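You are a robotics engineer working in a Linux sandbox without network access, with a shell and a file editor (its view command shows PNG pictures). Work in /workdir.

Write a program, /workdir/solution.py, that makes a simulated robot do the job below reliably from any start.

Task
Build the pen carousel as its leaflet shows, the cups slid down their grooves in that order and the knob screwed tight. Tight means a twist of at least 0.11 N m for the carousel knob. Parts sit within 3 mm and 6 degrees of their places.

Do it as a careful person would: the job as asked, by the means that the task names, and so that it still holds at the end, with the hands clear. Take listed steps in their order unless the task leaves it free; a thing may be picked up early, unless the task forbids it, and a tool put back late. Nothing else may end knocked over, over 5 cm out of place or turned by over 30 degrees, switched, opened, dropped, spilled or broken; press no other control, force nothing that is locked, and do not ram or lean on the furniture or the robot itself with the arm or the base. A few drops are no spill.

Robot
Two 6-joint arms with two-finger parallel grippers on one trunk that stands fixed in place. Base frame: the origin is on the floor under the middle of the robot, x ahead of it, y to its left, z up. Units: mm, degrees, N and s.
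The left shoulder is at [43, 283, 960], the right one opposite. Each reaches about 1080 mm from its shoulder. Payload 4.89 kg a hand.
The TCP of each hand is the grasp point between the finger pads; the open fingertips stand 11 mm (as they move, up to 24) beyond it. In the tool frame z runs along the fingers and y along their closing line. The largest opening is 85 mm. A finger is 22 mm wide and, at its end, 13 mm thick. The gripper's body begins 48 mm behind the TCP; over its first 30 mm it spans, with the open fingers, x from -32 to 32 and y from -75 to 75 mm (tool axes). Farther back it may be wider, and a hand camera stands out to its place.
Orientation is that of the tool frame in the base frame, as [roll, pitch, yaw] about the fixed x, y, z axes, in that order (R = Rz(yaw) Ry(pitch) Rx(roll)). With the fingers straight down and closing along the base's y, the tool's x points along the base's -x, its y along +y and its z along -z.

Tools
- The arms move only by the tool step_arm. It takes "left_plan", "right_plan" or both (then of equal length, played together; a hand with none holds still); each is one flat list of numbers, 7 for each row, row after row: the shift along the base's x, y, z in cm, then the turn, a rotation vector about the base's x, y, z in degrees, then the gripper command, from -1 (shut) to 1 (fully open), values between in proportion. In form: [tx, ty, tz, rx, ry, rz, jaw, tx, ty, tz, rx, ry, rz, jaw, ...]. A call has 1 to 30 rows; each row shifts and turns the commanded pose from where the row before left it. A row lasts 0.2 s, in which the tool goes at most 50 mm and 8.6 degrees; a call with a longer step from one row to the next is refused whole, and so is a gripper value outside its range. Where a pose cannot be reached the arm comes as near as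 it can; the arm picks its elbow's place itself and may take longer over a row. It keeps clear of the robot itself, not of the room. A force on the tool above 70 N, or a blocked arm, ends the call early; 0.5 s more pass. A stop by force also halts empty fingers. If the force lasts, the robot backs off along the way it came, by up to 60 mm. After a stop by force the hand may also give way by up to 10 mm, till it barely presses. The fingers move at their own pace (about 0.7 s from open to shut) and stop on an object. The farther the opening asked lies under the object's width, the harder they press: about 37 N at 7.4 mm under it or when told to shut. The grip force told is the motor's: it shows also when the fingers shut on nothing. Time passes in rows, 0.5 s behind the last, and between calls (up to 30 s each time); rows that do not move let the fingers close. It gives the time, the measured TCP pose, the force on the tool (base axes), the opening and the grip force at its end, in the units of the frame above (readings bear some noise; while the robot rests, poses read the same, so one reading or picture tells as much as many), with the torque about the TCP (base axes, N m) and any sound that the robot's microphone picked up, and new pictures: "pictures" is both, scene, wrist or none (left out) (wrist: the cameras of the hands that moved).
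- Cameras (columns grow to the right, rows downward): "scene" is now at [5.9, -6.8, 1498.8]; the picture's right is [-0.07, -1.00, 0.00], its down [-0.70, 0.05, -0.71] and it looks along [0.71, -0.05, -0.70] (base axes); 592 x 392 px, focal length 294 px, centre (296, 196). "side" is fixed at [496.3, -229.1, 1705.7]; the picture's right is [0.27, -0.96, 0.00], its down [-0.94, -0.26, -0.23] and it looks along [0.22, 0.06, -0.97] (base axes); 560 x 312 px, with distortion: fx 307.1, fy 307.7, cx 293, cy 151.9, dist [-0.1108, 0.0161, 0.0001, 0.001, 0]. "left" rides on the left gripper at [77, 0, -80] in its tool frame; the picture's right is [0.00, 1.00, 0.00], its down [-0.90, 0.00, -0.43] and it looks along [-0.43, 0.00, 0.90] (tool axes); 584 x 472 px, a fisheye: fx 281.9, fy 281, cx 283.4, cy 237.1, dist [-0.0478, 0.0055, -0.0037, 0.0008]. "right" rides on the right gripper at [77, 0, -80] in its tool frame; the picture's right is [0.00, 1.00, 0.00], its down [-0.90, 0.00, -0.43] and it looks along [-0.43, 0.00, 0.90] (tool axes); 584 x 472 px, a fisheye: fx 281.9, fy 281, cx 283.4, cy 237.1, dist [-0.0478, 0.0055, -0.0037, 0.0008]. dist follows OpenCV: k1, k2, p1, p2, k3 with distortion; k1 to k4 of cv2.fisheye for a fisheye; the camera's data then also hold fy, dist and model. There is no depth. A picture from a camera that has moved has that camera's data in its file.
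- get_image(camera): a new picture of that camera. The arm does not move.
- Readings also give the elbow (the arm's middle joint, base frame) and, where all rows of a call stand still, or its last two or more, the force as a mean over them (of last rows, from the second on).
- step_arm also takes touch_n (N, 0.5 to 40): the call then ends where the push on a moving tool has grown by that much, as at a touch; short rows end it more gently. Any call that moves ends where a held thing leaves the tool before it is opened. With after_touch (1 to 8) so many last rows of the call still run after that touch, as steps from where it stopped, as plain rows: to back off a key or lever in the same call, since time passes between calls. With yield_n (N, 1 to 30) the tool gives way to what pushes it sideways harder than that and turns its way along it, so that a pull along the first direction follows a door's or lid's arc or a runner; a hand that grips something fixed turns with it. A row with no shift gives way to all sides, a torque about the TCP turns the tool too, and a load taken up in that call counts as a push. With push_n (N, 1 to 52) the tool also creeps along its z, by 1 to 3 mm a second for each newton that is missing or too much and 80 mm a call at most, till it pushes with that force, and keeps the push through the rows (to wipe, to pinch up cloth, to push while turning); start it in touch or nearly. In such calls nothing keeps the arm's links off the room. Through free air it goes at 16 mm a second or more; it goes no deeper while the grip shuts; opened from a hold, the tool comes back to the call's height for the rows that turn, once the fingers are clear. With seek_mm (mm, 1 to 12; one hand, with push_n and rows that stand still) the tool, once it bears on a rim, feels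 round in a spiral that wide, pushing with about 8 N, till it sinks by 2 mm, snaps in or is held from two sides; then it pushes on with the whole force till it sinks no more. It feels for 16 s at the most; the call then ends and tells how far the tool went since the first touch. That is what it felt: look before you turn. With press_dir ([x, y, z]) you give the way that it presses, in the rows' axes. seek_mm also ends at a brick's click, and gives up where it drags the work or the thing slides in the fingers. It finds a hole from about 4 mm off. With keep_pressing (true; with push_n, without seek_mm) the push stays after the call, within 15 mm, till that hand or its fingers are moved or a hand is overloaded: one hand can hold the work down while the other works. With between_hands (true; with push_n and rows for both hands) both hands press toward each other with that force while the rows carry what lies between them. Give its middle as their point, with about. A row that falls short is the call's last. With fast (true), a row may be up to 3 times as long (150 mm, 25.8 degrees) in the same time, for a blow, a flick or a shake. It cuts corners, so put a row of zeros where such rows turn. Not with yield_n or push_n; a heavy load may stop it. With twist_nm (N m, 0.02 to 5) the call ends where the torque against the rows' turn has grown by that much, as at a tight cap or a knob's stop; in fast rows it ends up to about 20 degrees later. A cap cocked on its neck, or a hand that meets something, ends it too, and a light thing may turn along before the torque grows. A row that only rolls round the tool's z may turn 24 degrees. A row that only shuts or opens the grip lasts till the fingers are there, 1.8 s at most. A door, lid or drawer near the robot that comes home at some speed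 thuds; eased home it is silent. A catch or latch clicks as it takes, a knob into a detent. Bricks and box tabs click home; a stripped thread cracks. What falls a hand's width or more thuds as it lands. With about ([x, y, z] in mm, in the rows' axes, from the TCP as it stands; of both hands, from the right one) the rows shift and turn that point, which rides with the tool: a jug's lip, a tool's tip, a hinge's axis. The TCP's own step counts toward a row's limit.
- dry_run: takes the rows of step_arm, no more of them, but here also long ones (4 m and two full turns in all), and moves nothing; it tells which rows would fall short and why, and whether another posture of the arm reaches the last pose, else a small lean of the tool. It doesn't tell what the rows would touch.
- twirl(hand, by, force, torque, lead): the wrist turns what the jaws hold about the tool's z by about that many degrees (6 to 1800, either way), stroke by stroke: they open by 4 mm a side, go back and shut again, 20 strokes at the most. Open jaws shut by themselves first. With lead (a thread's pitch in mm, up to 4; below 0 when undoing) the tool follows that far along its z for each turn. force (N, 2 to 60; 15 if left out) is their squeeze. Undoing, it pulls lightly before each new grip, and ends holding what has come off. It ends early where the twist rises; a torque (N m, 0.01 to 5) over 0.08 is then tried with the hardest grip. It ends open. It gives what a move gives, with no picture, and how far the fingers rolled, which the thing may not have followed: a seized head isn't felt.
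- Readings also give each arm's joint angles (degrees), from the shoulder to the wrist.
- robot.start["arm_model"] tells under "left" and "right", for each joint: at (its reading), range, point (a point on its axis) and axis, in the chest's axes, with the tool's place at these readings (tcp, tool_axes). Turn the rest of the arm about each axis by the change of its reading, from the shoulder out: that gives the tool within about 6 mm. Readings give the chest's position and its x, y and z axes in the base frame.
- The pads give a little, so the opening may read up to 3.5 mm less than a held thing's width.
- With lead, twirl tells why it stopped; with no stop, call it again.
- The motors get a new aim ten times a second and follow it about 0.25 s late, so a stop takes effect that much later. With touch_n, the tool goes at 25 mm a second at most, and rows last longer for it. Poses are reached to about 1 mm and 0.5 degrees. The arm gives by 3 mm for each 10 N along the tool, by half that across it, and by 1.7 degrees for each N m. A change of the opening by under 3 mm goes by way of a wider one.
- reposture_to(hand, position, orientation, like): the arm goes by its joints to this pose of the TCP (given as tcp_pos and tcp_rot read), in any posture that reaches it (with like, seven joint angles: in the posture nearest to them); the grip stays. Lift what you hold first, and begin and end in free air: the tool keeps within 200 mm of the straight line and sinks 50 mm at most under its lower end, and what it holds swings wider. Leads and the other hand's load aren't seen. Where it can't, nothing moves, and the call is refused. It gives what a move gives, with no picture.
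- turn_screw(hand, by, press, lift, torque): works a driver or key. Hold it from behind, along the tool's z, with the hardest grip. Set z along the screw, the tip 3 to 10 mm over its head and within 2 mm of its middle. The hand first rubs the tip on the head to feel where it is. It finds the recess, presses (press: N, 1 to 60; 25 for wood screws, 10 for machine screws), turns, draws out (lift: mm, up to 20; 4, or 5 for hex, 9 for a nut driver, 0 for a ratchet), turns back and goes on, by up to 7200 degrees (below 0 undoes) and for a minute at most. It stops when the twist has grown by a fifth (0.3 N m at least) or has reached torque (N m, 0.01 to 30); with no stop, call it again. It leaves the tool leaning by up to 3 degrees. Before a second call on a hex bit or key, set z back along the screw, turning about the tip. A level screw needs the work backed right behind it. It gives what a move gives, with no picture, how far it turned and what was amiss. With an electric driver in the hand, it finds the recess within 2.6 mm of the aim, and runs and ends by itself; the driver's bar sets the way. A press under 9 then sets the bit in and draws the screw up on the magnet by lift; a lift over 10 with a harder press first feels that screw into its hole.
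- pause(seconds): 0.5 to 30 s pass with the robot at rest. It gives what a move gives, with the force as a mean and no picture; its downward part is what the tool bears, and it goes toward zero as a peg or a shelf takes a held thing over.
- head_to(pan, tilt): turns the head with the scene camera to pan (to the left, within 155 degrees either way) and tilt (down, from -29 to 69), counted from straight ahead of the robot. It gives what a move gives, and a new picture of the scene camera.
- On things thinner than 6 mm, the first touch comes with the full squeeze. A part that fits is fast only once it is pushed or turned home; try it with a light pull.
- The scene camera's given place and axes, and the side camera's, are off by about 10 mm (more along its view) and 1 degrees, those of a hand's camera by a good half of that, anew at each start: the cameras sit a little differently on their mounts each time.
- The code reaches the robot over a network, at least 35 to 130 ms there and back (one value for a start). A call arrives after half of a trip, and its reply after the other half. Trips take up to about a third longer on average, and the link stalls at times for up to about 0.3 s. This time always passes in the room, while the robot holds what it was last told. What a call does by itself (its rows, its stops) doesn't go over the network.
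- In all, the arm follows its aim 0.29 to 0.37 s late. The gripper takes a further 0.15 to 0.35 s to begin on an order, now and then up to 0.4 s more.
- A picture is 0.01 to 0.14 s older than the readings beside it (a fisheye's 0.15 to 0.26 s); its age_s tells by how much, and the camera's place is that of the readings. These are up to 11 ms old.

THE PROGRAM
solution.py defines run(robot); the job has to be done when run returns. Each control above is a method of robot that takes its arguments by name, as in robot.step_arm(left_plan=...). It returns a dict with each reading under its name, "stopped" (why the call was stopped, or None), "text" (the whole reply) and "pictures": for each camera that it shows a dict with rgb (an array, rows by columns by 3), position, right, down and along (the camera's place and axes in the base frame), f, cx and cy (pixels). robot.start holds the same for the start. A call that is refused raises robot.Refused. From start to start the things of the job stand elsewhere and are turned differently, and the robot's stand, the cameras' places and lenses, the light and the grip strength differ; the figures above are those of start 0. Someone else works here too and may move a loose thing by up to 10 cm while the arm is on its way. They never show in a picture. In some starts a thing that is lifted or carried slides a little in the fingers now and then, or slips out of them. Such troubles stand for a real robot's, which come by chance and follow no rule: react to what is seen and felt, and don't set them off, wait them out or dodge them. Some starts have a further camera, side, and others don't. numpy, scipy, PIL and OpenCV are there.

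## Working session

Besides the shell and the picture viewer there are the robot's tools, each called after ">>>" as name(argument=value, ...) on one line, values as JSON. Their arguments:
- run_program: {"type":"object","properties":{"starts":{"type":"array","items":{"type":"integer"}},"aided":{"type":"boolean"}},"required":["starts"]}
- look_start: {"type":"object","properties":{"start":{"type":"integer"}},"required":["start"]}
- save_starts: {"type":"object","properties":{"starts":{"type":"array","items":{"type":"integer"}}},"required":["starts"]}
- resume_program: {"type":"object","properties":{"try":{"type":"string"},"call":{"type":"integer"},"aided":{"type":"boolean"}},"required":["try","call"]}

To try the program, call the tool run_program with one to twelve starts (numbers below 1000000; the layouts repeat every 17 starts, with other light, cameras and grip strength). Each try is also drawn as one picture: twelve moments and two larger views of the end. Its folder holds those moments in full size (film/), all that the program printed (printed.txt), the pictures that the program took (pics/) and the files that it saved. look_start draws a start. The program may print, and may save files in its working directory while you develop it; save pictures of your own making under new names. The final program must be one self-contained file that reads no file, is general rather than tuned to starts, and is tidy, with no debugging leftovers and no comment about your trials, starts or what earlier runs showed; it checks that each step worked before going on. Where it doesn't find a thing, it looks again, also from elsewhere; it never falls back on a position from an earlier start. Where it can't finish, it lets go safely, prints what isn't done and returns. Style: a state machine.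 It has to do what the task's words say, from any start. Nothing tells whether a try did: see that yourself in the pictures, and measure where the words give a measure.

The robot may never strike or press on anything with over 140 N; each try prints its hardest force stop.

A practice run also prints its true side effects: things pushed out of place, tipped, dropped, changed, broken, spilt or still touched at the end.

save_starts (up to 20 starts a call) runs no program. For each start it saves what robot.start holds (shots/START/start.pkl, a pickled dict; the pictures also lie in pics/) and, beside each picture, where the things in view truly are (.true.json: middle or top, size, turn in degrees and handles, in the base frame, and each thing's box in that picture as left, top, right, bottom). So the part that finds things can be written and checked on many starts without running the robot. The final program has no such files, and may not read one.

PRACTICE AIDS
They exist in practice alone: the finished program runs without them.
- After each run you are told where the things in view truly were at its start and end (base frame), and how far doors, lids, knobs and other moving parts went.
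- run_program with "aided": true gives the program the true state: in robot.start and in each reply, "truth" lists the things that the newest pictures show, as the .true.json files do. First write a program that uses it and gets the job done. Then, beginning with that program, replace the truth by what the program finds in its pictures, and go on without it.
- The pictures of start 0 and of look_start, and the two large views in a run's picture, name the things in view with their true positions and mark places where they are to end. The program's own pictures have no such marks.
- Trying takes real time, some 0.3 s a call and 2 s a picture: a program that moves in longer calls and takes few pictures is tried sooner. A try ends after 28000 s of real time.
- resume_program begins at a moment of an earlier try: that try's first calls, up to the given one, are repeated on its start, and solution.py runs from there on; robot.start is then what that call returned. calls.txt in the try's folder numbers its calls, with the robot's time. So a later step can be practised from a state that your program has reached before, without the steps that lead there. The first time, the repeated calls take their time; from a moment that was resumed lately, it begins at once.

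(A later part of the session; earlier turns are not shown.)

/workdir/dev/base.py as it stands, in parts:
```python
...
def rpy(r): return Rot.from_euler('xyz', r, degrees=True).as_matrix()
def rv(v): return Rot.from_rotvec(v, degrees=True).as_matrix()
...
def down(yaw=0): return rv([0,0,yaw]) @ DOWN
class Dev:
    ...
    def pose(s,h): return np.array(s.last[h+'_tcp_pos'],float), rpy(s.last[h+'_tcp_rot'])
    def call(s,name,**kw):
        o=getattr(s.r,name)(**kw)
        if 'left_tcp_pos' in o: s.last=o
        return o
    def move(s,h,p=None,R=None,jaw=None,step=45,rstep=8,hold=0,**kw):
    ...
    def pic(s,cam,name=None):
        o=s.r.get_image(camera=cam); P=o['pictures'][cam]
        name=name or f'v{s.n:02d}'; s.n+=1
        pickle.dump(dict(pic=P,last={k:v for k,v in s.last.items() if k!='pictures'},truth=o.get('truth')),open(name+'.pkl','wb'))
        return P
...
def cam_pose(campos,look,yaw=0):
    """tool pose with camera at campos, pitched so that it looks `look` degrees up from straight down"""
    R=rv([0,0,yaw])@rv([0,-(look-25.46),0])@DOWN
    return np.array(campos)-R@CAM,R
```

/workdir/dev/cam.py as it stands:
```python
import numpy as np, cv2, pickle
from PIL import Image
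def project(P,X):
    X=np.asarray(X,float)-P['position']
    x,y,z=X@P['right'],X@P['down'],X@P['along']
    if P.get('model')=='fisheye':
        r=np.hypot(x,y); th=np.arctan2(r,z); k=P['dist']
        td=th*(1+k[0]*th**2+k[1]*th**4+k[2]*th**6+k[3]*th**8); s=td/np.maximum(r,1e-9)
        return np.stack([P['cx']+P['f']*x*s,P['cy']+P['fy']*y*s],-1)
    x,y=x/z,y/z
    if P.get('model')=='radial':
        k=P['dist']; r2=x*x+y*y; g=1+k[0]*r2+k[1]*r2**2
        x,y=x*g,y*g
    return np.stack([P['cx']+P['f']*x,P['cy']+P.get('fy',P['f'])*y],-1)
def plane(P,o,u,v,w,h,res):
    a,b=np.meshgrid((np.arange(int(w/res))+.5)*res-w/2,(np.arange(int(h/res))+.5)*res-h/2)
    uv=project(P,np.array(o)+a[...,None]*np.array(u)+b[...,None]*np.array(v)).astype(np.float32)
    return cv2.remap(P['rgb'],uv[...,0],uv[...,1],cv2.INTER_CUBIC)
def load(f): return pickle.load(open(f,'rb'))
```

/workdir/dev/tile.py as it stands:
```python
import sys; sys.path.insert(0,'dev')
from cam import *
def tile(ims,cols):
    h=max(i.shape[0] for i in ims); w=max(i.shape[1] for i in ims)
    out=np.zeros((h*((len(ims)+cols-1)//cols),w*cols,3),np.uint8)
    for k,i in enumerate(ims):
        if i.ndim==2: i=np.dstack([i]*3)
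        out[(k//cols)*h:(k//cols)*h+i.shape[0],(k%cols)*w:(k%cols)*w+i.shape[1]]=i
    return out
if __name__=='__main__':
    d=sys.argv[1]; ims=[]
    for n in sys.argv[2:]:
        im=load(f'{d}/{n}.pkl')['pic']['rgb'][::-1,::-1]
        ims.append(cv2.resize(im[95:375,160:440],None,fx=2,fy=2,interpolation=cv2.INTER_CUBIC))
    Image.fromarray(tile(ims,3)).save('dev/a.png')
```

View /workdir/dev/b.png

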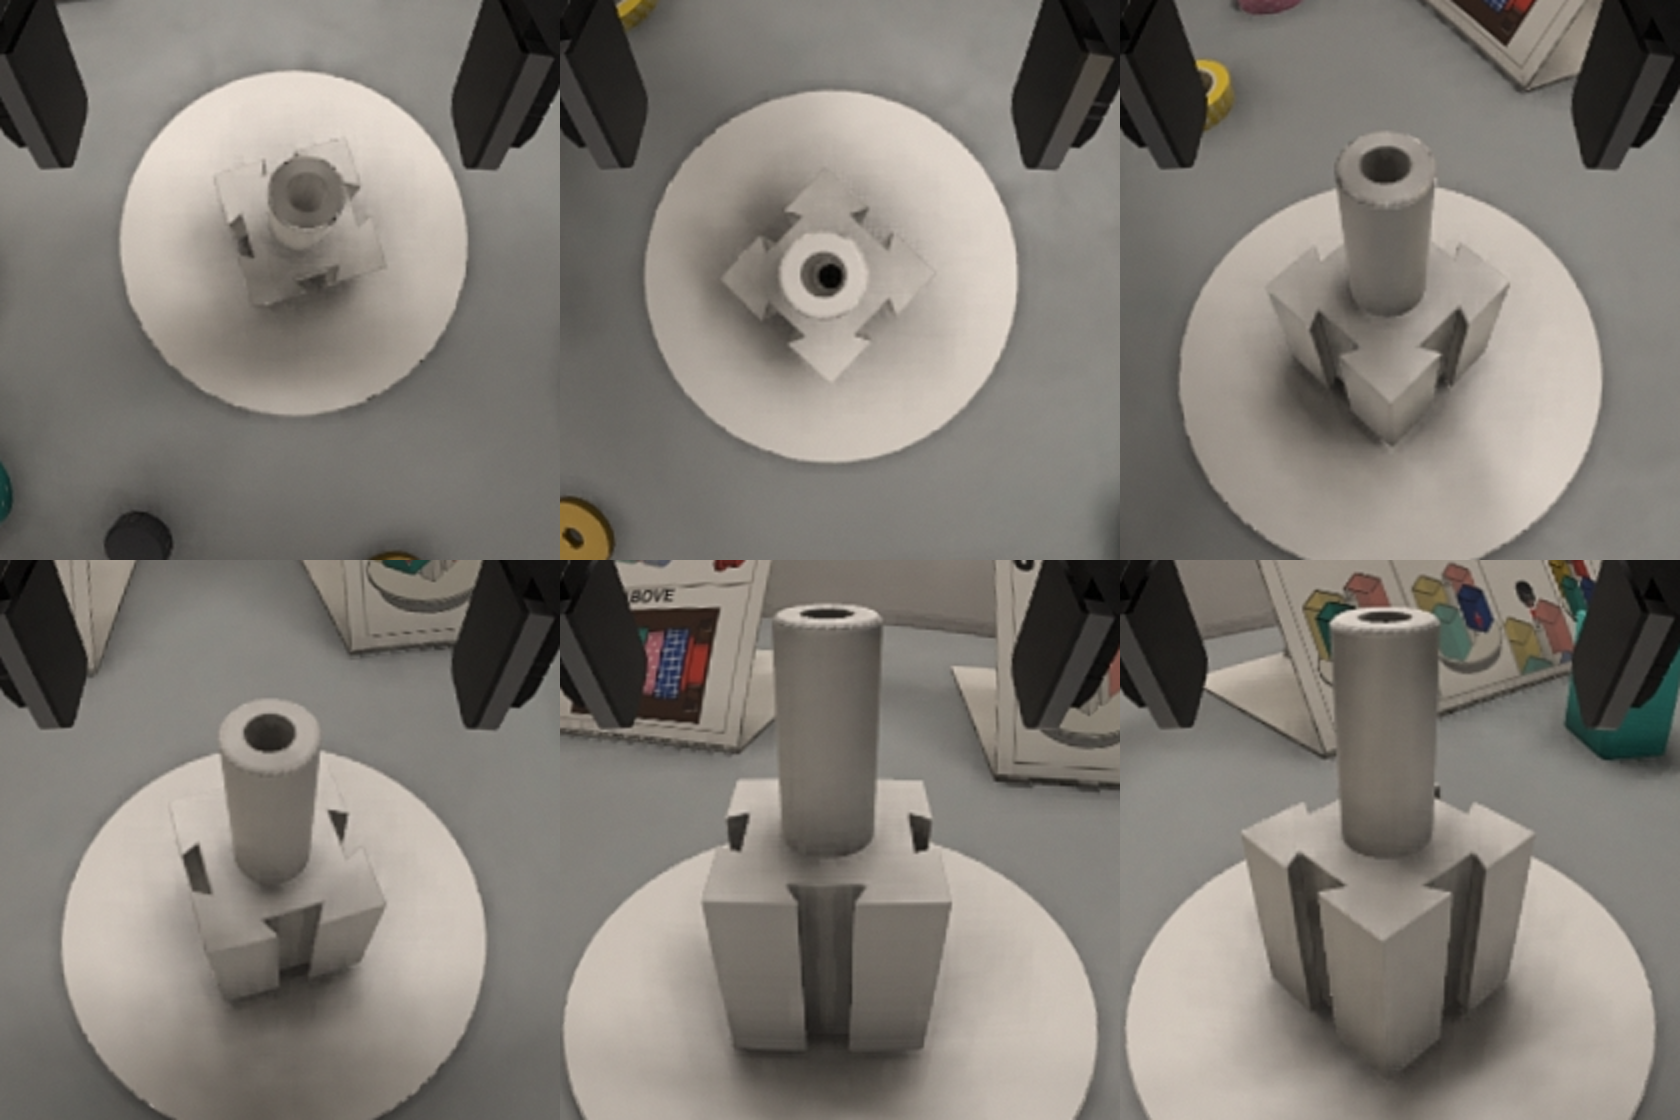

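View /workdir/dev/a.png

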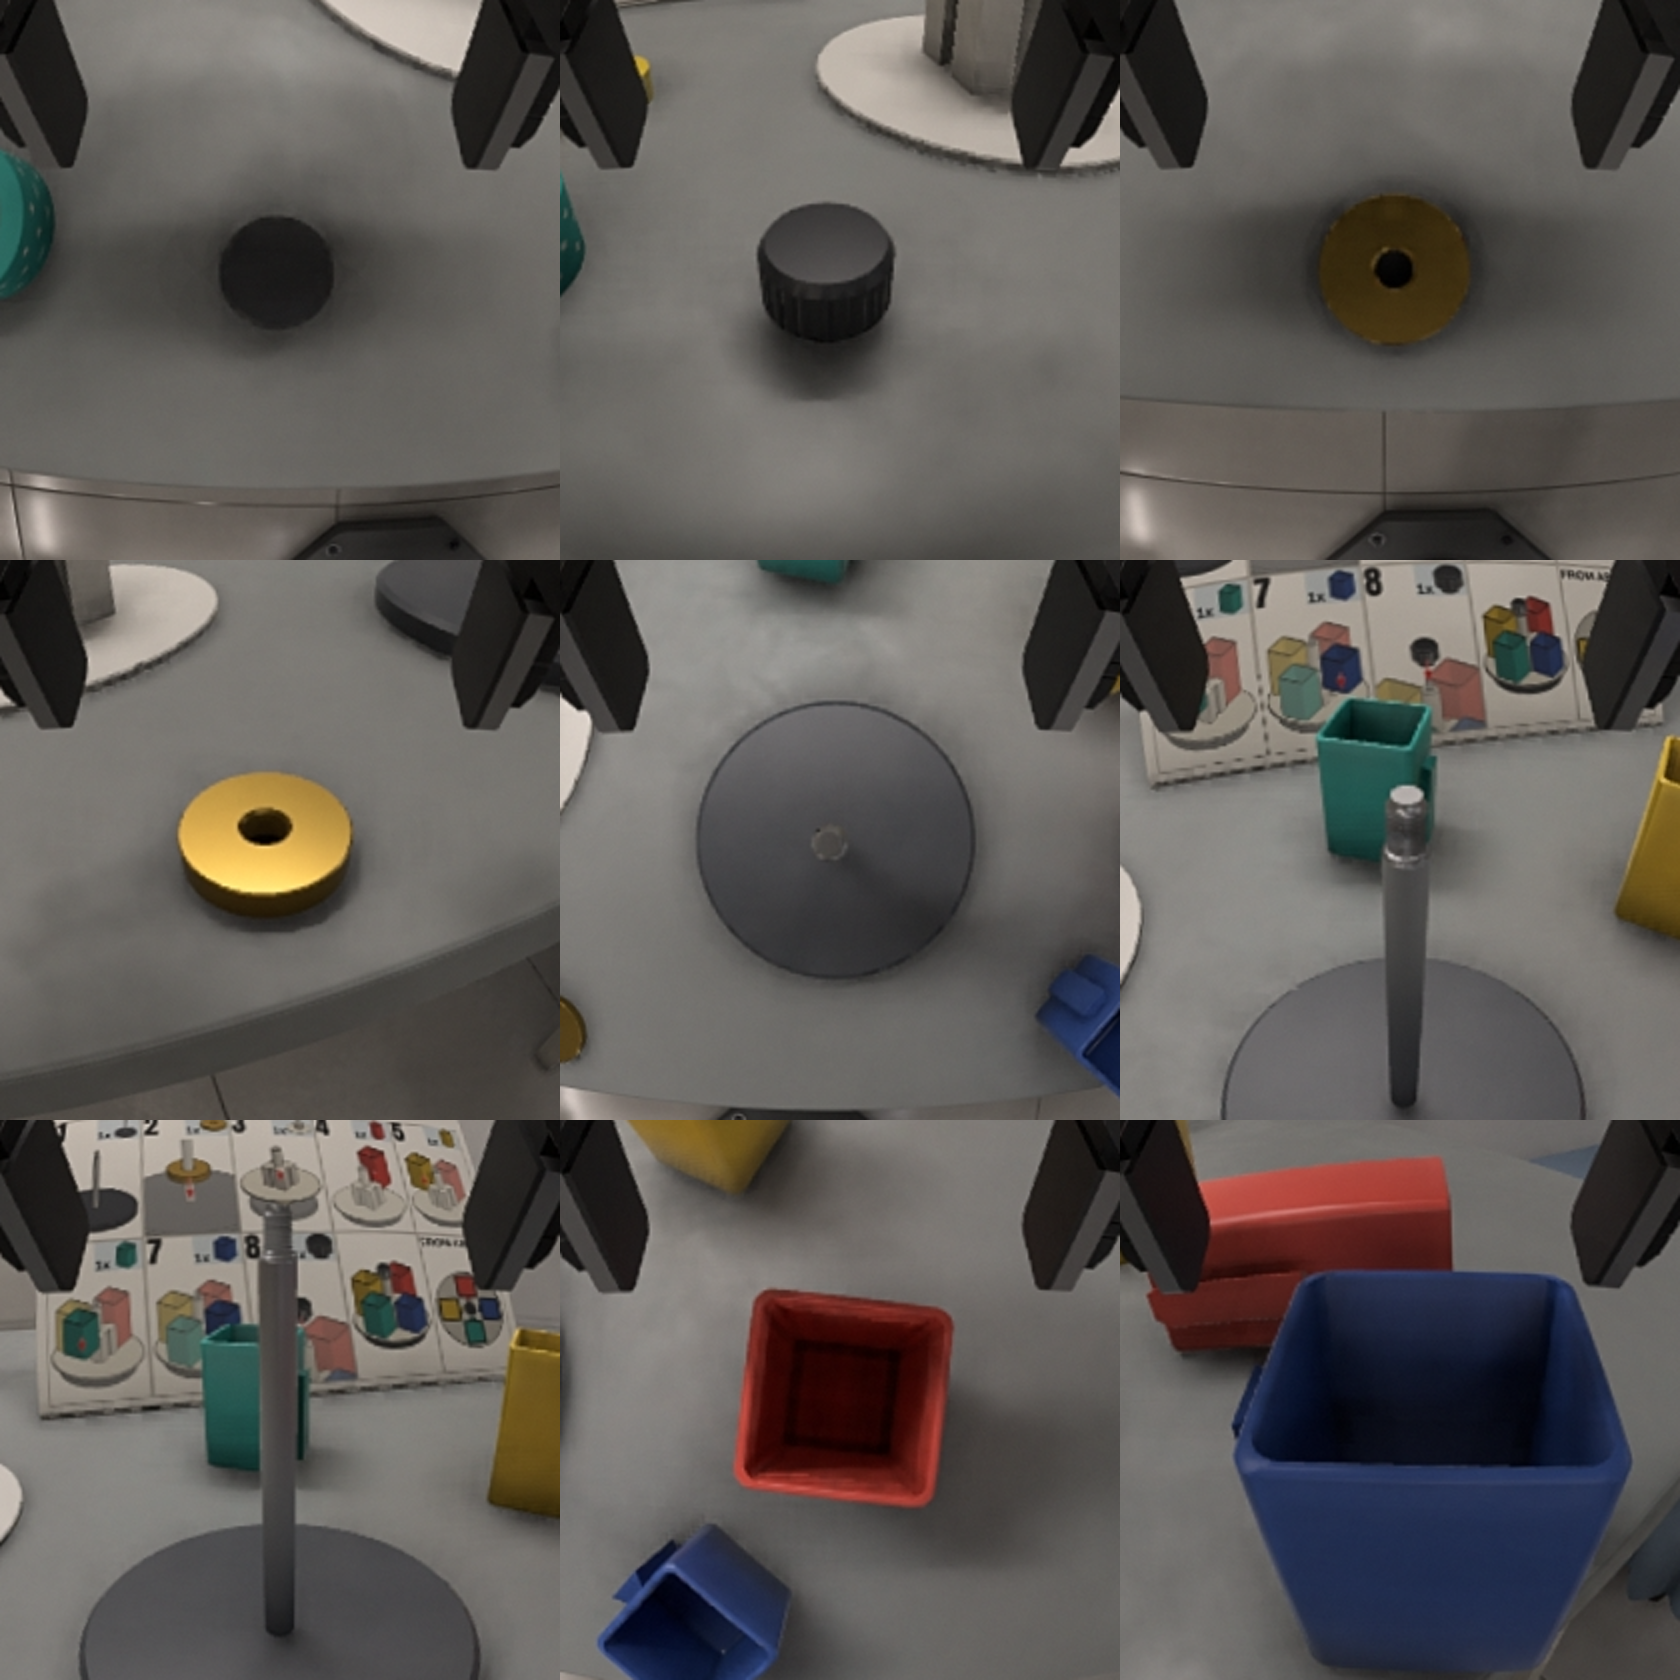

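```bash
cd /workdir; python3 - <<'E'
import sys; sys.path.insert(0,'dev')
from cam import *
from base import *
import glob,os
np.set_printoptions(precision=2,suppress=True)
def show(P,L,h):
    p=np.array(L[h+'_tcp_pos']);R=rpy(L[h+'_tcp_rot'])
    C=np.array([P['right'],P['down'],P['along']]).T
    C0=np.array([[0,1,0],[-.9028,0,-.43],[-.43,0,.9028]]).T
    return h,R.T@(P['position']-p),Rot.from_matrix(R.T@C@C0.T).as_rotvec(degrees=True),P['f'],P['cx'],P['cy'],P['dist']
for n in 't0 t1 t2 t3 t4 t5 t6 k0 k1 r0 r1 f0 f1 f2 c0 c1 c2 c3 c4 c5'.split():
    D=load(f'runs/004_start0/{n}.pkl'); h='left' if n[0] in 'tkr' else 'right'
    print(n,*show(D['pic'],D['last'],h)[:3])
for s in range(0,17,2):
    D=load(f'shots/{s}/start.pkl')
    for h in ('left','right'): print(s,*show(D['pictures'][h],D,h))
for s in (0,1,2):
  D=load(f'shots/{s}/start.pkl'); m=D['arm_model']['left']; pts=np.array(m['point']+[m['tcp']]); print(np.linalg.norm(np.diff(pts,axis=0),axis=1), np.array(m['tcp'])+D['chest position']-D['left_tcp_pos'])
E
```

```text
t0 left [ 76.84  -0.14 -79.93] [-0.04 -0.09  0.1 ]
t1 left [ 76.5   -0.07 -79.87] [-0.07 -0.04  0.13]
t2 left [ 76.45  -0.33 -79.6 ] [-0.05 -0.04  0.17]
t3 left [ 76.43   0.38 -79.5 ] [0.02 0.02 0.1 ]
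t4 left [ 76.79   0.08 -79.35] [-0.   -0.01  0.12]
t5 left [ 76.96   0.44 -79.42] [0.1  0.04 0.14]
t6 left [ 76.81   0.44 -79.46] [ 0.01 -0.02  0.16]
k0 left [ 76.52  -0.18 -79.83] [-0.13  0.01  0.13]
k1 left [ 76.56  -0.1  -79.56] [0.04 0.05 0.15]
r0 left [ 76.61   0.36 -79.75] [-0.12  0.01  0.13]
r1 left [ 76.7   -0.02 -79.62] [-0.04  0.03  0.08]
f0 right [ 76.54  -0.42 -81.26] [-0.11 -0.01  0.08]
f1 right [ 75.47  -0.12 -80.72] [ 0.03 -0.02  0.12]
f2 right [ 75.8   -0.09 -80.25] [ 0.11 -0.05  0.14]
c0 right [ 76.8    0.03 -81.58] [-0.09  0.02  0.11]
c1 right [ 76.62  -0.28 -81.2 ] [-0.11  0.06  0.08]
c2 right [ 76.2    0.17 -80.87] [-0.02 -0.02  0.13]
c3 right [ 75.59  -0.02 -80.53] [0.07 0.   0.18]
c4 right [ 76.28  -0.53 -81.01] [-0.08  0.07  0.14]
c5 right [ 76.57  -0.13 -81.21] [-0.09 -0.01  0.15]
0 left [ 76.6   -0.13 -79.4 ] [-0.02  0.    0.07] 281.9 283.4 237.1 [-0.05  0.01 -0.    0.  ]
0 right [ 76.5   -0.03 -81.  ] [-0.02  0.    0.07] 281.9 283.4 237.1 [-0.05  0.01 -0.    0.  ]
2 left [ 76.6   0.2 -79.6] [ 0.02 -0.03  0.07] 281.9 283.4 237.1 [-0.05  0.01 -0.    0.  ]
2 right [ 76.  -0. -81.] [0.04 0.   0.07] 281.9 283.4 237.1 [-0.05  0.01 -0.    0.  ]
4 left [ 76.7   0.2 -79.2] [ 0.    0.   -0.03] 281.9 283.4 237.1 [-0.05  0.01 -0.    0.  ]
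4 right [ 76.5  -0.4 -80.8] [-0.01  0.01 -0.04] 281.9 283.4 237.1 [-0.05  0.01 -0.    0.  ]
6 left [ 76.6   0.1 -79.7] [-0.03  0.01 -0.01] 281.9 283.4 237.1 [-0.05  0.01 -0.    0.  ]
6 right [ 76.3   -0.63 -80.8 ] [-0.07  0.01 -0.1 ] 281.9 283.4 237.1 [-0.05  0.01 -0.    0.  ]
8 left [ 76.9  -0.4 -79.5] [ 0.03 -0.02 -0.05] 281.9 283.4 237.1 [-0.05  0.01 -0.    0.  ]
8 right [ 76.9  -1.  -81. ] [ 0.01 -0.02 -0.06] 281.9 283.4 237.1 [-0.05  0.01 -0.    0.  ]
10 left [ 76.7   0.4 -79.6] [ 0.02 -0.03  0.1 ] 281.9 283.4 237.1 [-0.05  0.01 -0.    0.  ]
10 right [ 76.4  -0.3 -80.9] [-0.01 -0.01  0.1 ] 281.9 283.4 237.1 [-0.05  0.01 -0.    0.  ]
12 left [ 76.7   0.  -79.6] [ 0.05 -0.06 -0.04] 281.9 283.4 237.1 [-0.05  0.01 -0.    0.  ]
12 right [ 76.5  -0.3 -80.6] [ 0.03 -0.05 -0.04] 281.9 283.4 237.1 [-0.05  0.01 -0.    0.  ]
14 left [ 76.6   0.4 -79.4] [-0.12 -0.04  0.04] 281.9 283.4 237.1 [-0.05  0.01 -0.    0.  ]
14 right [ 76.2    0.16 -81.2 ] [-0.15 -0.01  0.04] 281.9 283.4 237.1 [-0.05  0.01 -0.    0.  ]
16 left [ 76.6   0.3 -79.7] [-0.13  0.05 -0.05] 281.9 283.4 237.1 [-0.05  0.01 -0.    0.  ]
16 right [ 76.4   0.6 -81.5] [-0.15  0.08 -0.05] 281.9 283.4 237.1 [-0.05  0.01 -0.    0.  ]
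[138.     0.   444.71 392.06 127.02 141.44 142.  ] [-0.1  0.2 -0.2]
[137.97   0.   444.74 391.96 126.95 141.42 142.  ] [ 0.   0.3 -0.2]
[137.97   0.   444.78 391.95 126.99 141.45 142.  ] [-0.1  0.1  0. ]
```

```bash
cd /workdir; cat dev/base.py > solution.py; cat >> solution.py <<'E'
def run(robot):
    d=Dev(robot)
    np.set_printoptions(precision=2,suppress=True)
    def view(h,tgt,dist,look,yaw,name):
        a=rv([0,0,yaw])@np.array([np.sin(np.radians(look)),0,-np.cos(np.radians(look))])
        p,R=cam_pose(np.array(tgt)-dist*a,look,yaw)
        d.move(h,p,R,hold=2); d.pic(h,name)
    h='right'
    # settle test
    d.move(h,[650,-250,1000],down(0))
    for i in range(4):
        o=d.call('pause',seconds=0.5); P=robot.get_image(camera=h)['pictures'][h]; print(o['time'],o[h+'_tcp_pos'],o[h+'_tcp_rot'],P['position'],o[h+'_wrist_force'])
    for st in ([.5,0,0],[.5,0,0],[-.5,0,0],[-.5,0,0],[0,.5,0],[0,.5,0],[0,-.5,0],[0,-.5,0],[0,0,.5],[0,0,-.5],[.2,0,0],[.2,0,0],[0,.2,0],[0,.2,0],[0,-2,0],[0,2,0]):
        p0=d.pose(h)[0]
        o=d.call('step_arm',right_plan=[st[0]/10,st[1]/10,st[2]/10,0,0,0,1]); p1=d.pose(h)[0]
        o=d.call('pause',seconds=0.5); print(st,p1-p0,d.pose(h)[0]-p0,o[h+'_tcp_rot'],o['time'])
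    # gripper seen from the other hand
    d.move('left',[640,60,1000],down(0))
    p,R=cam_pose([640,-150,1030],88,-90+180); 
    print(robot.dry_run(right_plan=[0,0,0,0,0,0,1])['text'])
    p,R=cam_pose([640,-190,1050],70,90)
    d.move(h,p,R,hold=2); d.pic(h,'g0')
    d.move('left',None,down(90),hold=2); d.pic(h,'g1')
    d.move('left',jaw=50/42.5-1,hold=5); d.pic(h,'g2'); d.pic('left','j50')
    d.move('left',jaw=20/42.5-1,hold=5); d.pic(h,'g3'); d.pic('left','j20')
    d.move('left',None,down(-90),jaw=1,hold=2); d.pic(h,'g4')
    d.move('left',[550,350,1050],down(0))
    d.move(h,[700,-200,1000],down(0))
    view(h,[725,-292,830],160,25,0,'c0')
    view(h,[725,-292,800],170,40,-96,'c1')
    view(h,[725,-292,830],160,20,-150,'c2')
    view(h,[725,-292,830],160,25,-50,'c3')
    view(h,[725,-292,830],160,25,60,'c4')
    d.move(h,[640,-200,950],down(0))
    view(h,[639,-237,794],190,25,0,'b0')
    d.move(h,[640,-150,950],down(-100))
    view(h,[639,-237,760],130,60,-132,'b1')
    view(h,[639,-237,760],140,55,-100,'b2')
    d.move(h,[640,-150,950],down(-100))
    d.move(h,[700,-100,1000],down(0))
    view(h,[734,-96,881],170,25,-70,'f3')
    view(h,[734,-96,881],170,25,-140,'f4')
    view(h,[734,-96,881],170,25,70,'f5')
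    d.move(h,[600,-100,1000],down(0))
    d.move(h,[500,-300,1000],down(0))
    h='left'
    view(h,[654,199,845],150,70,0,'x')
    view(h,[654,199,743],170,80,0,'k2')
E
```

```text
(no output)
```

>>> run_program(starts=[0])

```text
start 0: the program ran to its end; ended at 116 s after 89 calls; force stops 0; side effects: none; picture: runs/005_start0/film.png
truly, at the start (base frame, mm): carousel foot middle [734.0, -96.0, 805.0], turned -98.0 degrees; bearing ring middle [623.0, 72.0, 734.0], turned -10.0 degrees; carousel turntable middle [804.0, 122.0, 786.0], turned -73.0 degrees; red pen cup middle [725.0, -292.0, 780.0], turned -96.0 degrees; yellow pen cup middle [849.0, -241.0, 774.0], turned 151.0 degrees; teal pen cup middle [904.0, -85.0, 768.0], turned 76.0 degrees; blue pen cup middle [639.0, -237.0, 762.0], turned -132.0 degrees; carousel knob middle [654.0, 199.0, 743.0], turned 172.0 degrees; teal washi tape roll middle [670.0, 300.0, 742.0], turned -90.0 degrees; yellow washi tape roll middle [780.0, 305.0, 737.0], turned -90.0 degrees; tape stand middle [710.0, 430.0, 761.0], turned -90.0 degrees; pink washi tape roll middle [860.0, 390.0, 737.0], turned -90.0 degrees
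truly, at the end (base frame, mm): carousel foot middle [734.0, -96.0, 805.0], turned -98.0 degrees; bearing ring middle [623.0, 72.0, 734.0], turned -10.0 degrees; carousel turntable middle [804.0, 122.0, 786.0], turned -73.0 degrees; red pen cup middle [725.0, -292.0, 780.0], turned -97.0 degrees; yellow pen cup middle [849.0, -241.0, 774.0], turned 151.0 degrees; teal pen cup middle [904.0, -85.0, 768.0], turned 76.0 degrees; blue pen cup middle [639.0, -237.0, 762.0], turned -132.0 degrees; carousel knob middle [654.0, 199.0, 743.0], turned 172.0 degrees; teal washi tape roll middle [670.0, 300.0, 742.0], turned -90.0 degrees; yellow washi tape roll middle [780.0, 305.0, 737.0], turned -90.0 degrees; tape stand middle [710.0, 430.0, 761.0], turned -90.0 degrees; pink washi tape roll middle [860.0, 390.0, 737.0], turned -90.0 degrees; blue washi tape roll middle [860.0, 475.0, 740.0], turned -90.0 degrees; tape spindle middle [730.0, 570.0, 783.0], turned -90.0 degrees; spindle cap middle [850.0, 560.0, 739.0], turned -90.0 degrees
  -0.2] F [0.0, -0.4, -0.9] M [-0.01, -0.05, 0.0] w 85.2 0.0 
right t 66.9 -> [ 733.7 -292.   894.4] err [-1.9 -0.5  1.4] [-0.  -0.3 -0.1] F [0.2, 0.6, -0.3] M [0.0, 0.05, 0.03] w 85.2 0.0 
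right t 70.7 -> [ 726.5 -277.4  872.1] err [ 3.4 -0.3 -0.5] [0.1 0.2 0.4] F [-1.3, 0.0, -0.5] M [0.01, 0.01, -0.02] w 85.2 0.1 
right t 73.5 -> [ 712.6 -299.2  893.4] err [-0.7 -0.  -0.7] [-0.  -0.2 -0.1] F [-0.1, 0.5, -0.4] M [0.01, 0.0, -0.02] w 85.2 0.0 
right t 77.2 -> [ 730.6 -298.7  894.4] err [-0.2  0.2 -0.3] [-0.  -0.  -0.3] F [0.1, -0.6, -0.3] M [0.0, 0.0, 0.01] w 85.2 0.0 
right t 81.2 -> [ 729.4 -284.4  894.4] err [-0.6 -1.  -0.1] [-0.1  0.2  0.2] F [0.5, 0.5, -0.3] M [-0.02, -0.02, 0.03] w 85.2 0.0 
right t 83.6 -> [ 640. -200.  950.] err [-0.4 -0.5  1.5] [ 0.   0.1 -0.2] F [-0.6, 0.6, -0.4] M [-0.04, -0.02, 0.02] w 85.2 0.1 
right t 85.1 -> [ 635.1 -237.   885.6] err [ 1.5  1.  -0.8] [-0.4  0.   0.4] F [-0.5, -0.2, -0.2] M [0.04, 0.02, 0.03] w 85.2 0.0 
right t 88.5 -> [ 640. -150.  950.] err [-0.2 -0.2 -0.6] [-0.3 -0.1 -0.2] F [0.6, 0.1, -0.5] M [0.01, -0.04, 0.01] w 85.2 0.1 
right t 90.8 -> [ 641.5 -234.2  802.8] err [-1.3 -0.2 -1.5] [ 0.1 -0.2  0.2] F [-0.3, 0.5, 0.8] M [0.0, -0.02, 0.01] w 85.2 0.2 
right t 92.9 -> [ 640.4 -228.9  808.7] err [-0.6 -0.6  1.8] [-0.1  0.  -0.3] F [0.7, -0.8, 0.3] M [0.04, -0.02, 0.0] w 85.2 0.0 
right t 94.5 -> [ 640. -150.  950.] err [ 2.  -0.3 -0.7] [-0.1 -0.2  0.3] F [-0.2, 0.6, 0.0] M [-0.03, 0.05, -0.02] w 85.2 0.0 
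right t 97.8 -> [ 700. -100. 1000.] err [0.7 2.2 0.2] [-0.   0.  -0.1] F [0.0, 0.4, -0.2] M [-0.01, 0.04, 0.03] w 85.2 0.0 
right t 100.6 -> [ 735.5 -100.2  954.5] err [-0.4 -0.5 -0.5] [-0.1  0.1  0. ] F [0.4, -0.6, -0.2] M [-0.01, 0.02, 0.0] w 85.2 0.1 
right t 103.6 -> [730.5 -98.9 954.5] err [0.4 0.4 0.4] [0.1 0.2 0. ] F [-0.1, 0.2, 0.9] M [-0.01, 0.01, -0.02] w 85.2 0.0 
right t 105.0 -> [735.5 -91.8 954.5] err [-3.5 -6.9  0.6] [  0.2  -0.1 129.8] F [-0.3, -0.4, -0.2] M [-0.03, -0.01, -0.04] w 85.2 0.1 
right t 109.9 -> [ 600. -100. 1000.] err [-1.2 -1.2 -1.2] [ 0.3  0.1 -0. ] F [0.4, 0.0, -0.2] M [0.0, -0.01, 0.04] w 85.2 0.1 
right t 111.6 -> [ 500. -300. 1000.] err [ 1.1  0.2 -0.1] [ 0.1 -0.1 -0.1] F [0.3, 0.0, 0.1] M [-0.03, 0.02, -0.01] w 85.2 0.1 
left t 113.9 -> [624.  199.  893.3] err [-2.2  1.2 -0.2] [-0.1  0.2  0.3] F [0.1, -0.7, 0.4] M [-0.01, 0.03, 0.01] w 85.3 0.1 
left t 115.7 -> [596.4 199.  788.8] err [ 1.8 -0.6 -2.2] [ 0.1 -0.2 -0.1] F [0.2, 0.5, -1.0] M [0.0, 0.0, -0.01] w 85.3 0.0
```

```bash
cd /workdir; cat runs/005_start0/printed.txt | cut -c1-170
```

```text
right t 1.3 -> [ 650. -250. 1000.] err [ 0.   0.8 -1.9] [-0.2  0.1  0. ] F [0.2, -0.3, 0.1] M [-0.01, 0.02, 0.01] w 85.2 0.1 
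2.4 [649.9, -249.4, 998.1] [-180.0, 0.0, 179.9] [ 573.5 -249.5 1079.1] [0.3, -0.8, -0.7]
3.5 [649.9, -249.3, 998.1] [-180.0, 0.0, 179.9] [ 573.5 -249.5 1079. ] [-0.5, -0.2, -0.2]
4.7 [649.9, -249.4, 998.1] [-180.0, 0.0, 179.9] [ 573.5 -249.5 1079. ] [-0.5, 0.2, -0.2]
5.8 [649.9, -249.4, 998.1] [-180.0, 0.0, 179.9] [ 573.5 -249.5 1079. ] [0.1, 0.6, 0.7]
[0.5, 0, 0] [-0.2  0.1  1.1] [-0.2  0.1  1.1] [-180.0, 0.0, 179.9] 7.9
[0.5, 0, 0] [ 0.9 -0.1  0.9] [ 0.9 -0.1  0.9] [-180.0, 0.0, 179.9] 9.8
[-0.5, 0, 0] [-0.9  0.1 -1. ] [-0.9  0.1 -1. ] [-180.0, 0.0, 179.9] 11.8
[-0.5, 0, 0] [0. 0. 0.] [0. 0. 0.] [-180.0, 0.0, 179.9] 13.7
[0, 0.5, 0] [0. 0. 0.] [0. 0. 0.] [-180.0, 0.0, 179.9] 15.7
[0, 0.5, 0] [0.1 1.  0. ] [0.1 1.  0. ] [-180.0, 0.0, 179.9] 17.6
[0, -0.5, 0] [0. 0. 0.] [0. 0. 0.] [-180.0, 0.0, 179.9] 19.5
[0, -0.5, 0] [-0.1 -1.2  1. ] [-0.1 -1.1  0.9] [-180.0, 0.0, 179.9] 21.5
[0, 0, 0.5] [0. 0. 0.] [0. 0. 0.] [-180.0, 0.0, 179.9] 23.4
[0, 0, -0.5] [-0.2  0.2 -1. ] [-0.2  0.2 -1. ] [-180.0, 0.0, 179.9] 25.4
[0.2, 0, 0] [ 1.1 -0.2  1.2] [ 1.  -0.2  1.2] [-180.0, 0.0, 179.9] 27.3
[0.2, 0, 0] [0. 0. 0.] [0. 0. 0.] [-180.0, 0.0, 179.9] 29.3
[0, 0.2, 0] [0. 0. 0.] [0. 0. 0.] [-180.0, 0.0, 180.0] 31.2
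[0, 0.2, 0] [0. 0. 0.] [0. 0. 0.] [-180.0, 0.0, 179.9] 33.1
[0, -2, 0] [ 0.1 -1.  -0.2] [ 0.1 -0.9 -0.2] [-180.0, 0.0, 179.9] 35.1
[0, 2, 0] [0.  1.1 0.2] [0.  1.  0.2] [-180.0, 0.0, 179.9] 37.0
left t 39.4 -> [ 640.   60. 1000.] err [-0.8  0.5  1. ] [0. 0. 0.] F [0.2, -0.9, -0.2] M [-0.01, 0.0, -0.01] w 85.1 0.0 
every row is in reach
right t 43.1 -> [ 640.  -79. 1047.] err [ 0.2  1.2 -0.7] [-0.  -0.1  0.1] F [0.6, 0.2, -0.4] M [0.0, -0.01, 0.01] w 85.2 0.1 
left t 47.5 -> [ 639.2   60.5 1000.9] err [ 0.7  0.  -1.1] [ 0.   0.1 -0.1] F [0.0, -0.4, 0.4] M [0.01, 0.02, 0.01] w 85.1 0.1 
left t 50.1 -> [639.9  60.5 999.8] err [0. 0. 0.] [0. 0. 0.] F [-0.3, 0.3, 0.1] M [0.01, 0.0, 0.02] w 50.2 0.0 
left t 52.7 -> [639.9  60.5 999.8] err [0. 0. 0.] [0. 0. 0.] F [0.6, -0.1, 0.1] M [-0.01, -0.02, 0.0] w 20.6 0.1 
left t 58.6 -> [639.9  60.5 999.8] err [ 0.  -1.1  0. ] [-0.1  0.1  0.3] F [0.1, -0.5, 1.1] M [0.0, -0.01, -0.02] w 85.3 0.0 
left t 61.8 -> [ 550.  350. 1050.] err [1.5 1.2 1.7] [-0.4 -0.1 -0.2] F [-0.9, 0.4, 0.0] M [0.0, -0.06, 0.0] w 85.3 0.0 
right t 65.0 -> [ 700. -200. 1000.] err [-0.9  0.1 -0.1] [ 0.   0.  -0.2] F [0.0, -0.4, -0.9] M [-0.01, -0.05, 0.0] w 85.2 0.0 
right t 66.9 -> [ 733.7 -292.   894.4] err [-1.9 -0.5  1.4] [-0.  -0.3 -0.1] F [0.2, 0.6, -0.3] M [0.0, 0.05, 0.03] w 85.2 0.0 
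right t 70.7 -> [ 726.5 -277.4  872.1] err [ 3.4 -0.3 -0.5] [0.1 0.2 0.4] F [-1.3, 0.0, -0.5] M [0.01, 0.01, -0.02] w 85.2 0.1 
right t 73.5 -> [ 712.6 -299.2  893.4] err [-0.7 -0.  -0.7] [-0.  -0.2 -0.1] F [-0.1, 0.5, -0.4] M [0.01, 0.0, -0.02] w 85.2 0.0 
right t 77.2 -> [ 730.6 -298.7  894.4] err [-0.2  0.2 -0.3] [-0.  -0.  -0.3] F [0.1, -0.6, -0.3] M [0.0, 0.0, 0.01] w 85.2 0.0 
right t 81.2 -> [ 729.4 -284.4  894.4] err [-0.6 -1.  -0.1] [-0.1  0.2  0.2] F [0.5, 0.5, -0.3] M [-0.02, -0.02, 0.03] w 85.2 0.0 
right t 83.6 -> [ 640. -200.  950.] err [-0.4 -0.5  1.5] [ 0.   0.1 -0.2] F [-0.6, 0.6, -0.4] M [-0.04, -0.02, 0.02] w 85.2 0.1 
right t 85.1 -> [ 635.1 -237.   885.6] err [ 1.5  1.  -0.8] [-0.4  0.   0.4] F [-0.5, -0.2, -0.2] M [0.04, 0.02, 0.03] w 85.2 0.0 
right t 88.5 -> [ 640. -150.  950.] err [-0.2 -0.2 -0.6] [-0.3 -0.1 -0.2] F [0.6, 0.1, -0.5] M [0.01, -0.04, 0.01] w 85.2 0.1 
right t 90.8 -> [ 641.5 -234.2  802.8] err [-1.3 -0.2 -1.5] [ 0.1 -0.2  0.2] F [-0.3, 0.5, 0.8] M [0.0, -0.02, 0.01] w 85.2 0.2 
right t 92.9 -> [ 640.4 -228.9  808.7] err [-0.6 -0.6  1.8] [-0.1  0.  -0.3] F [0.7, -0.8, 0.3] M [0.04, -0.02, 0.0] w 85.2 0.0 
right t 94.5 -> [ 640. -150.  950.] err [ 2.  -0.3 -0.7] [-0.1 -0.2  0.3] F [-0.2, 0.6, 0.0] M [-0.03, 0.05, -0.02] w 85.2 0.0 
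right t 97.8 -> [ 700. -100. 1000.] err [0.7 2.2 0.2] [-0.   0.  -0.1] F [0.0, 0.4, -0.2] M [-0.01, 0.04, 0.03] w 85.2 0.0 
right t 100.6 -> [ 735.5 -100.2  954.5] err [-0.4 -0.5 -0.5] [-0.1  0.1  0. ] F [0.4, -0.6, -0.2] M [-0.01, 0.02, 0.0] w 85.2 0.1 
right t 103.6 -> [730.5 -98.9 954.5] err [0.4 0.4 0.4] [0.1 0.2 0. ] F [-0.1, 0.2, 0.9] M [-0.01, 0.01, -0.02] w 85.2 0.0 
right t 105.0 -> [735.5 -91.8 954.5] err [-3.5 -6.9  0.6] [  0.2  -0.1 129.8] F [-0.3, -0.4, -0.2] M [-0.03, -0.01, -0.04] w 85.2 0.1 
right t 109.9 -> [ 600. -100. 1000.] err [-1.2 -1.2 -1.2] [ 0.3  0.1 -0. ] F [0.4, 0.0, -0.2] M [0.0, -0.01, 0.04] w 85.2 0.1 
right t 111.6 -> [ 500. -300. 1000.] err [ 1.1  0.2 -0.1] [ 0.1 -0.1 -0.1] F [0.3, 0.0, 0.1] M [-0.03, 0.02, -0.01] w 85.2 0.1 
left t 113.9 -> [624.  199.  893.3] err [-2.2  1.2 -0.2] [-0.1  0.2  0.3] F [0.1, -0.7, 0.4] M [-0.01, 0.03, 0.01] w 85.3 0.1 
left t 115.7 -> [596.4 199.  788.8] err [ 1.8 -0.6 -2.2] [ 0.1 -0.2 -0.1] F [0.2, 0.5, -1.0] M [0.0, 0.0, -0.01] w 85.3 0.0 
```

```bash
cd /workdir; python3 - <<'E'
import sys; sys.path.insert(0,'dev')
from tile import *
d='runs/005_start0'
ims=[load(f'{d}/{n}.pkl')['pic']['rgb'][::-1,::-1] for n in 'g0 g1 g3 j50 c1 c2'.split()]
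ims=[((i/255.)**.6*255).astype(np.uint8) for i in ims]
ims+= [cv2.resize(load(f'{d}/{n}.pkl')['pic']['rgb'][::-1,::-1][160:317,203:397],None,fx=3,fy=3,interpolation=cv2.INTER_CUBIC) for n in 'b1 b2 k2'.split()]
Image.fromarray(tile(ims,3)).save('dev/a.png')
E
cat dev/base.py > solution.py; cat >> solution.py <<'E'
def run(robot):
    d=Dev(robot)
    np.set_printoptions(precision=2,suppress=True)
    h='left'
    d.move(h,[640,72,800],down(0),hold=2)
    k=0
    for st in [[.4,0,0]]*6+[[0,.4,0]]*6+[[-.4,0,0]]*4+[[0,-.4,0]]*4:
        o=d.call('step_arm',left_plan=[st[0]/10,st[1]/10,st[2]/10,0,0,0,1])
        P=d.pic(h,f'q{k:02d}'); k+=1
        print(st,o[h+'_tcp_pos'],o[h+'_tcp_rot'],P['position'],o[h+'_joint angles'])
E
```

```text
(no output)
```

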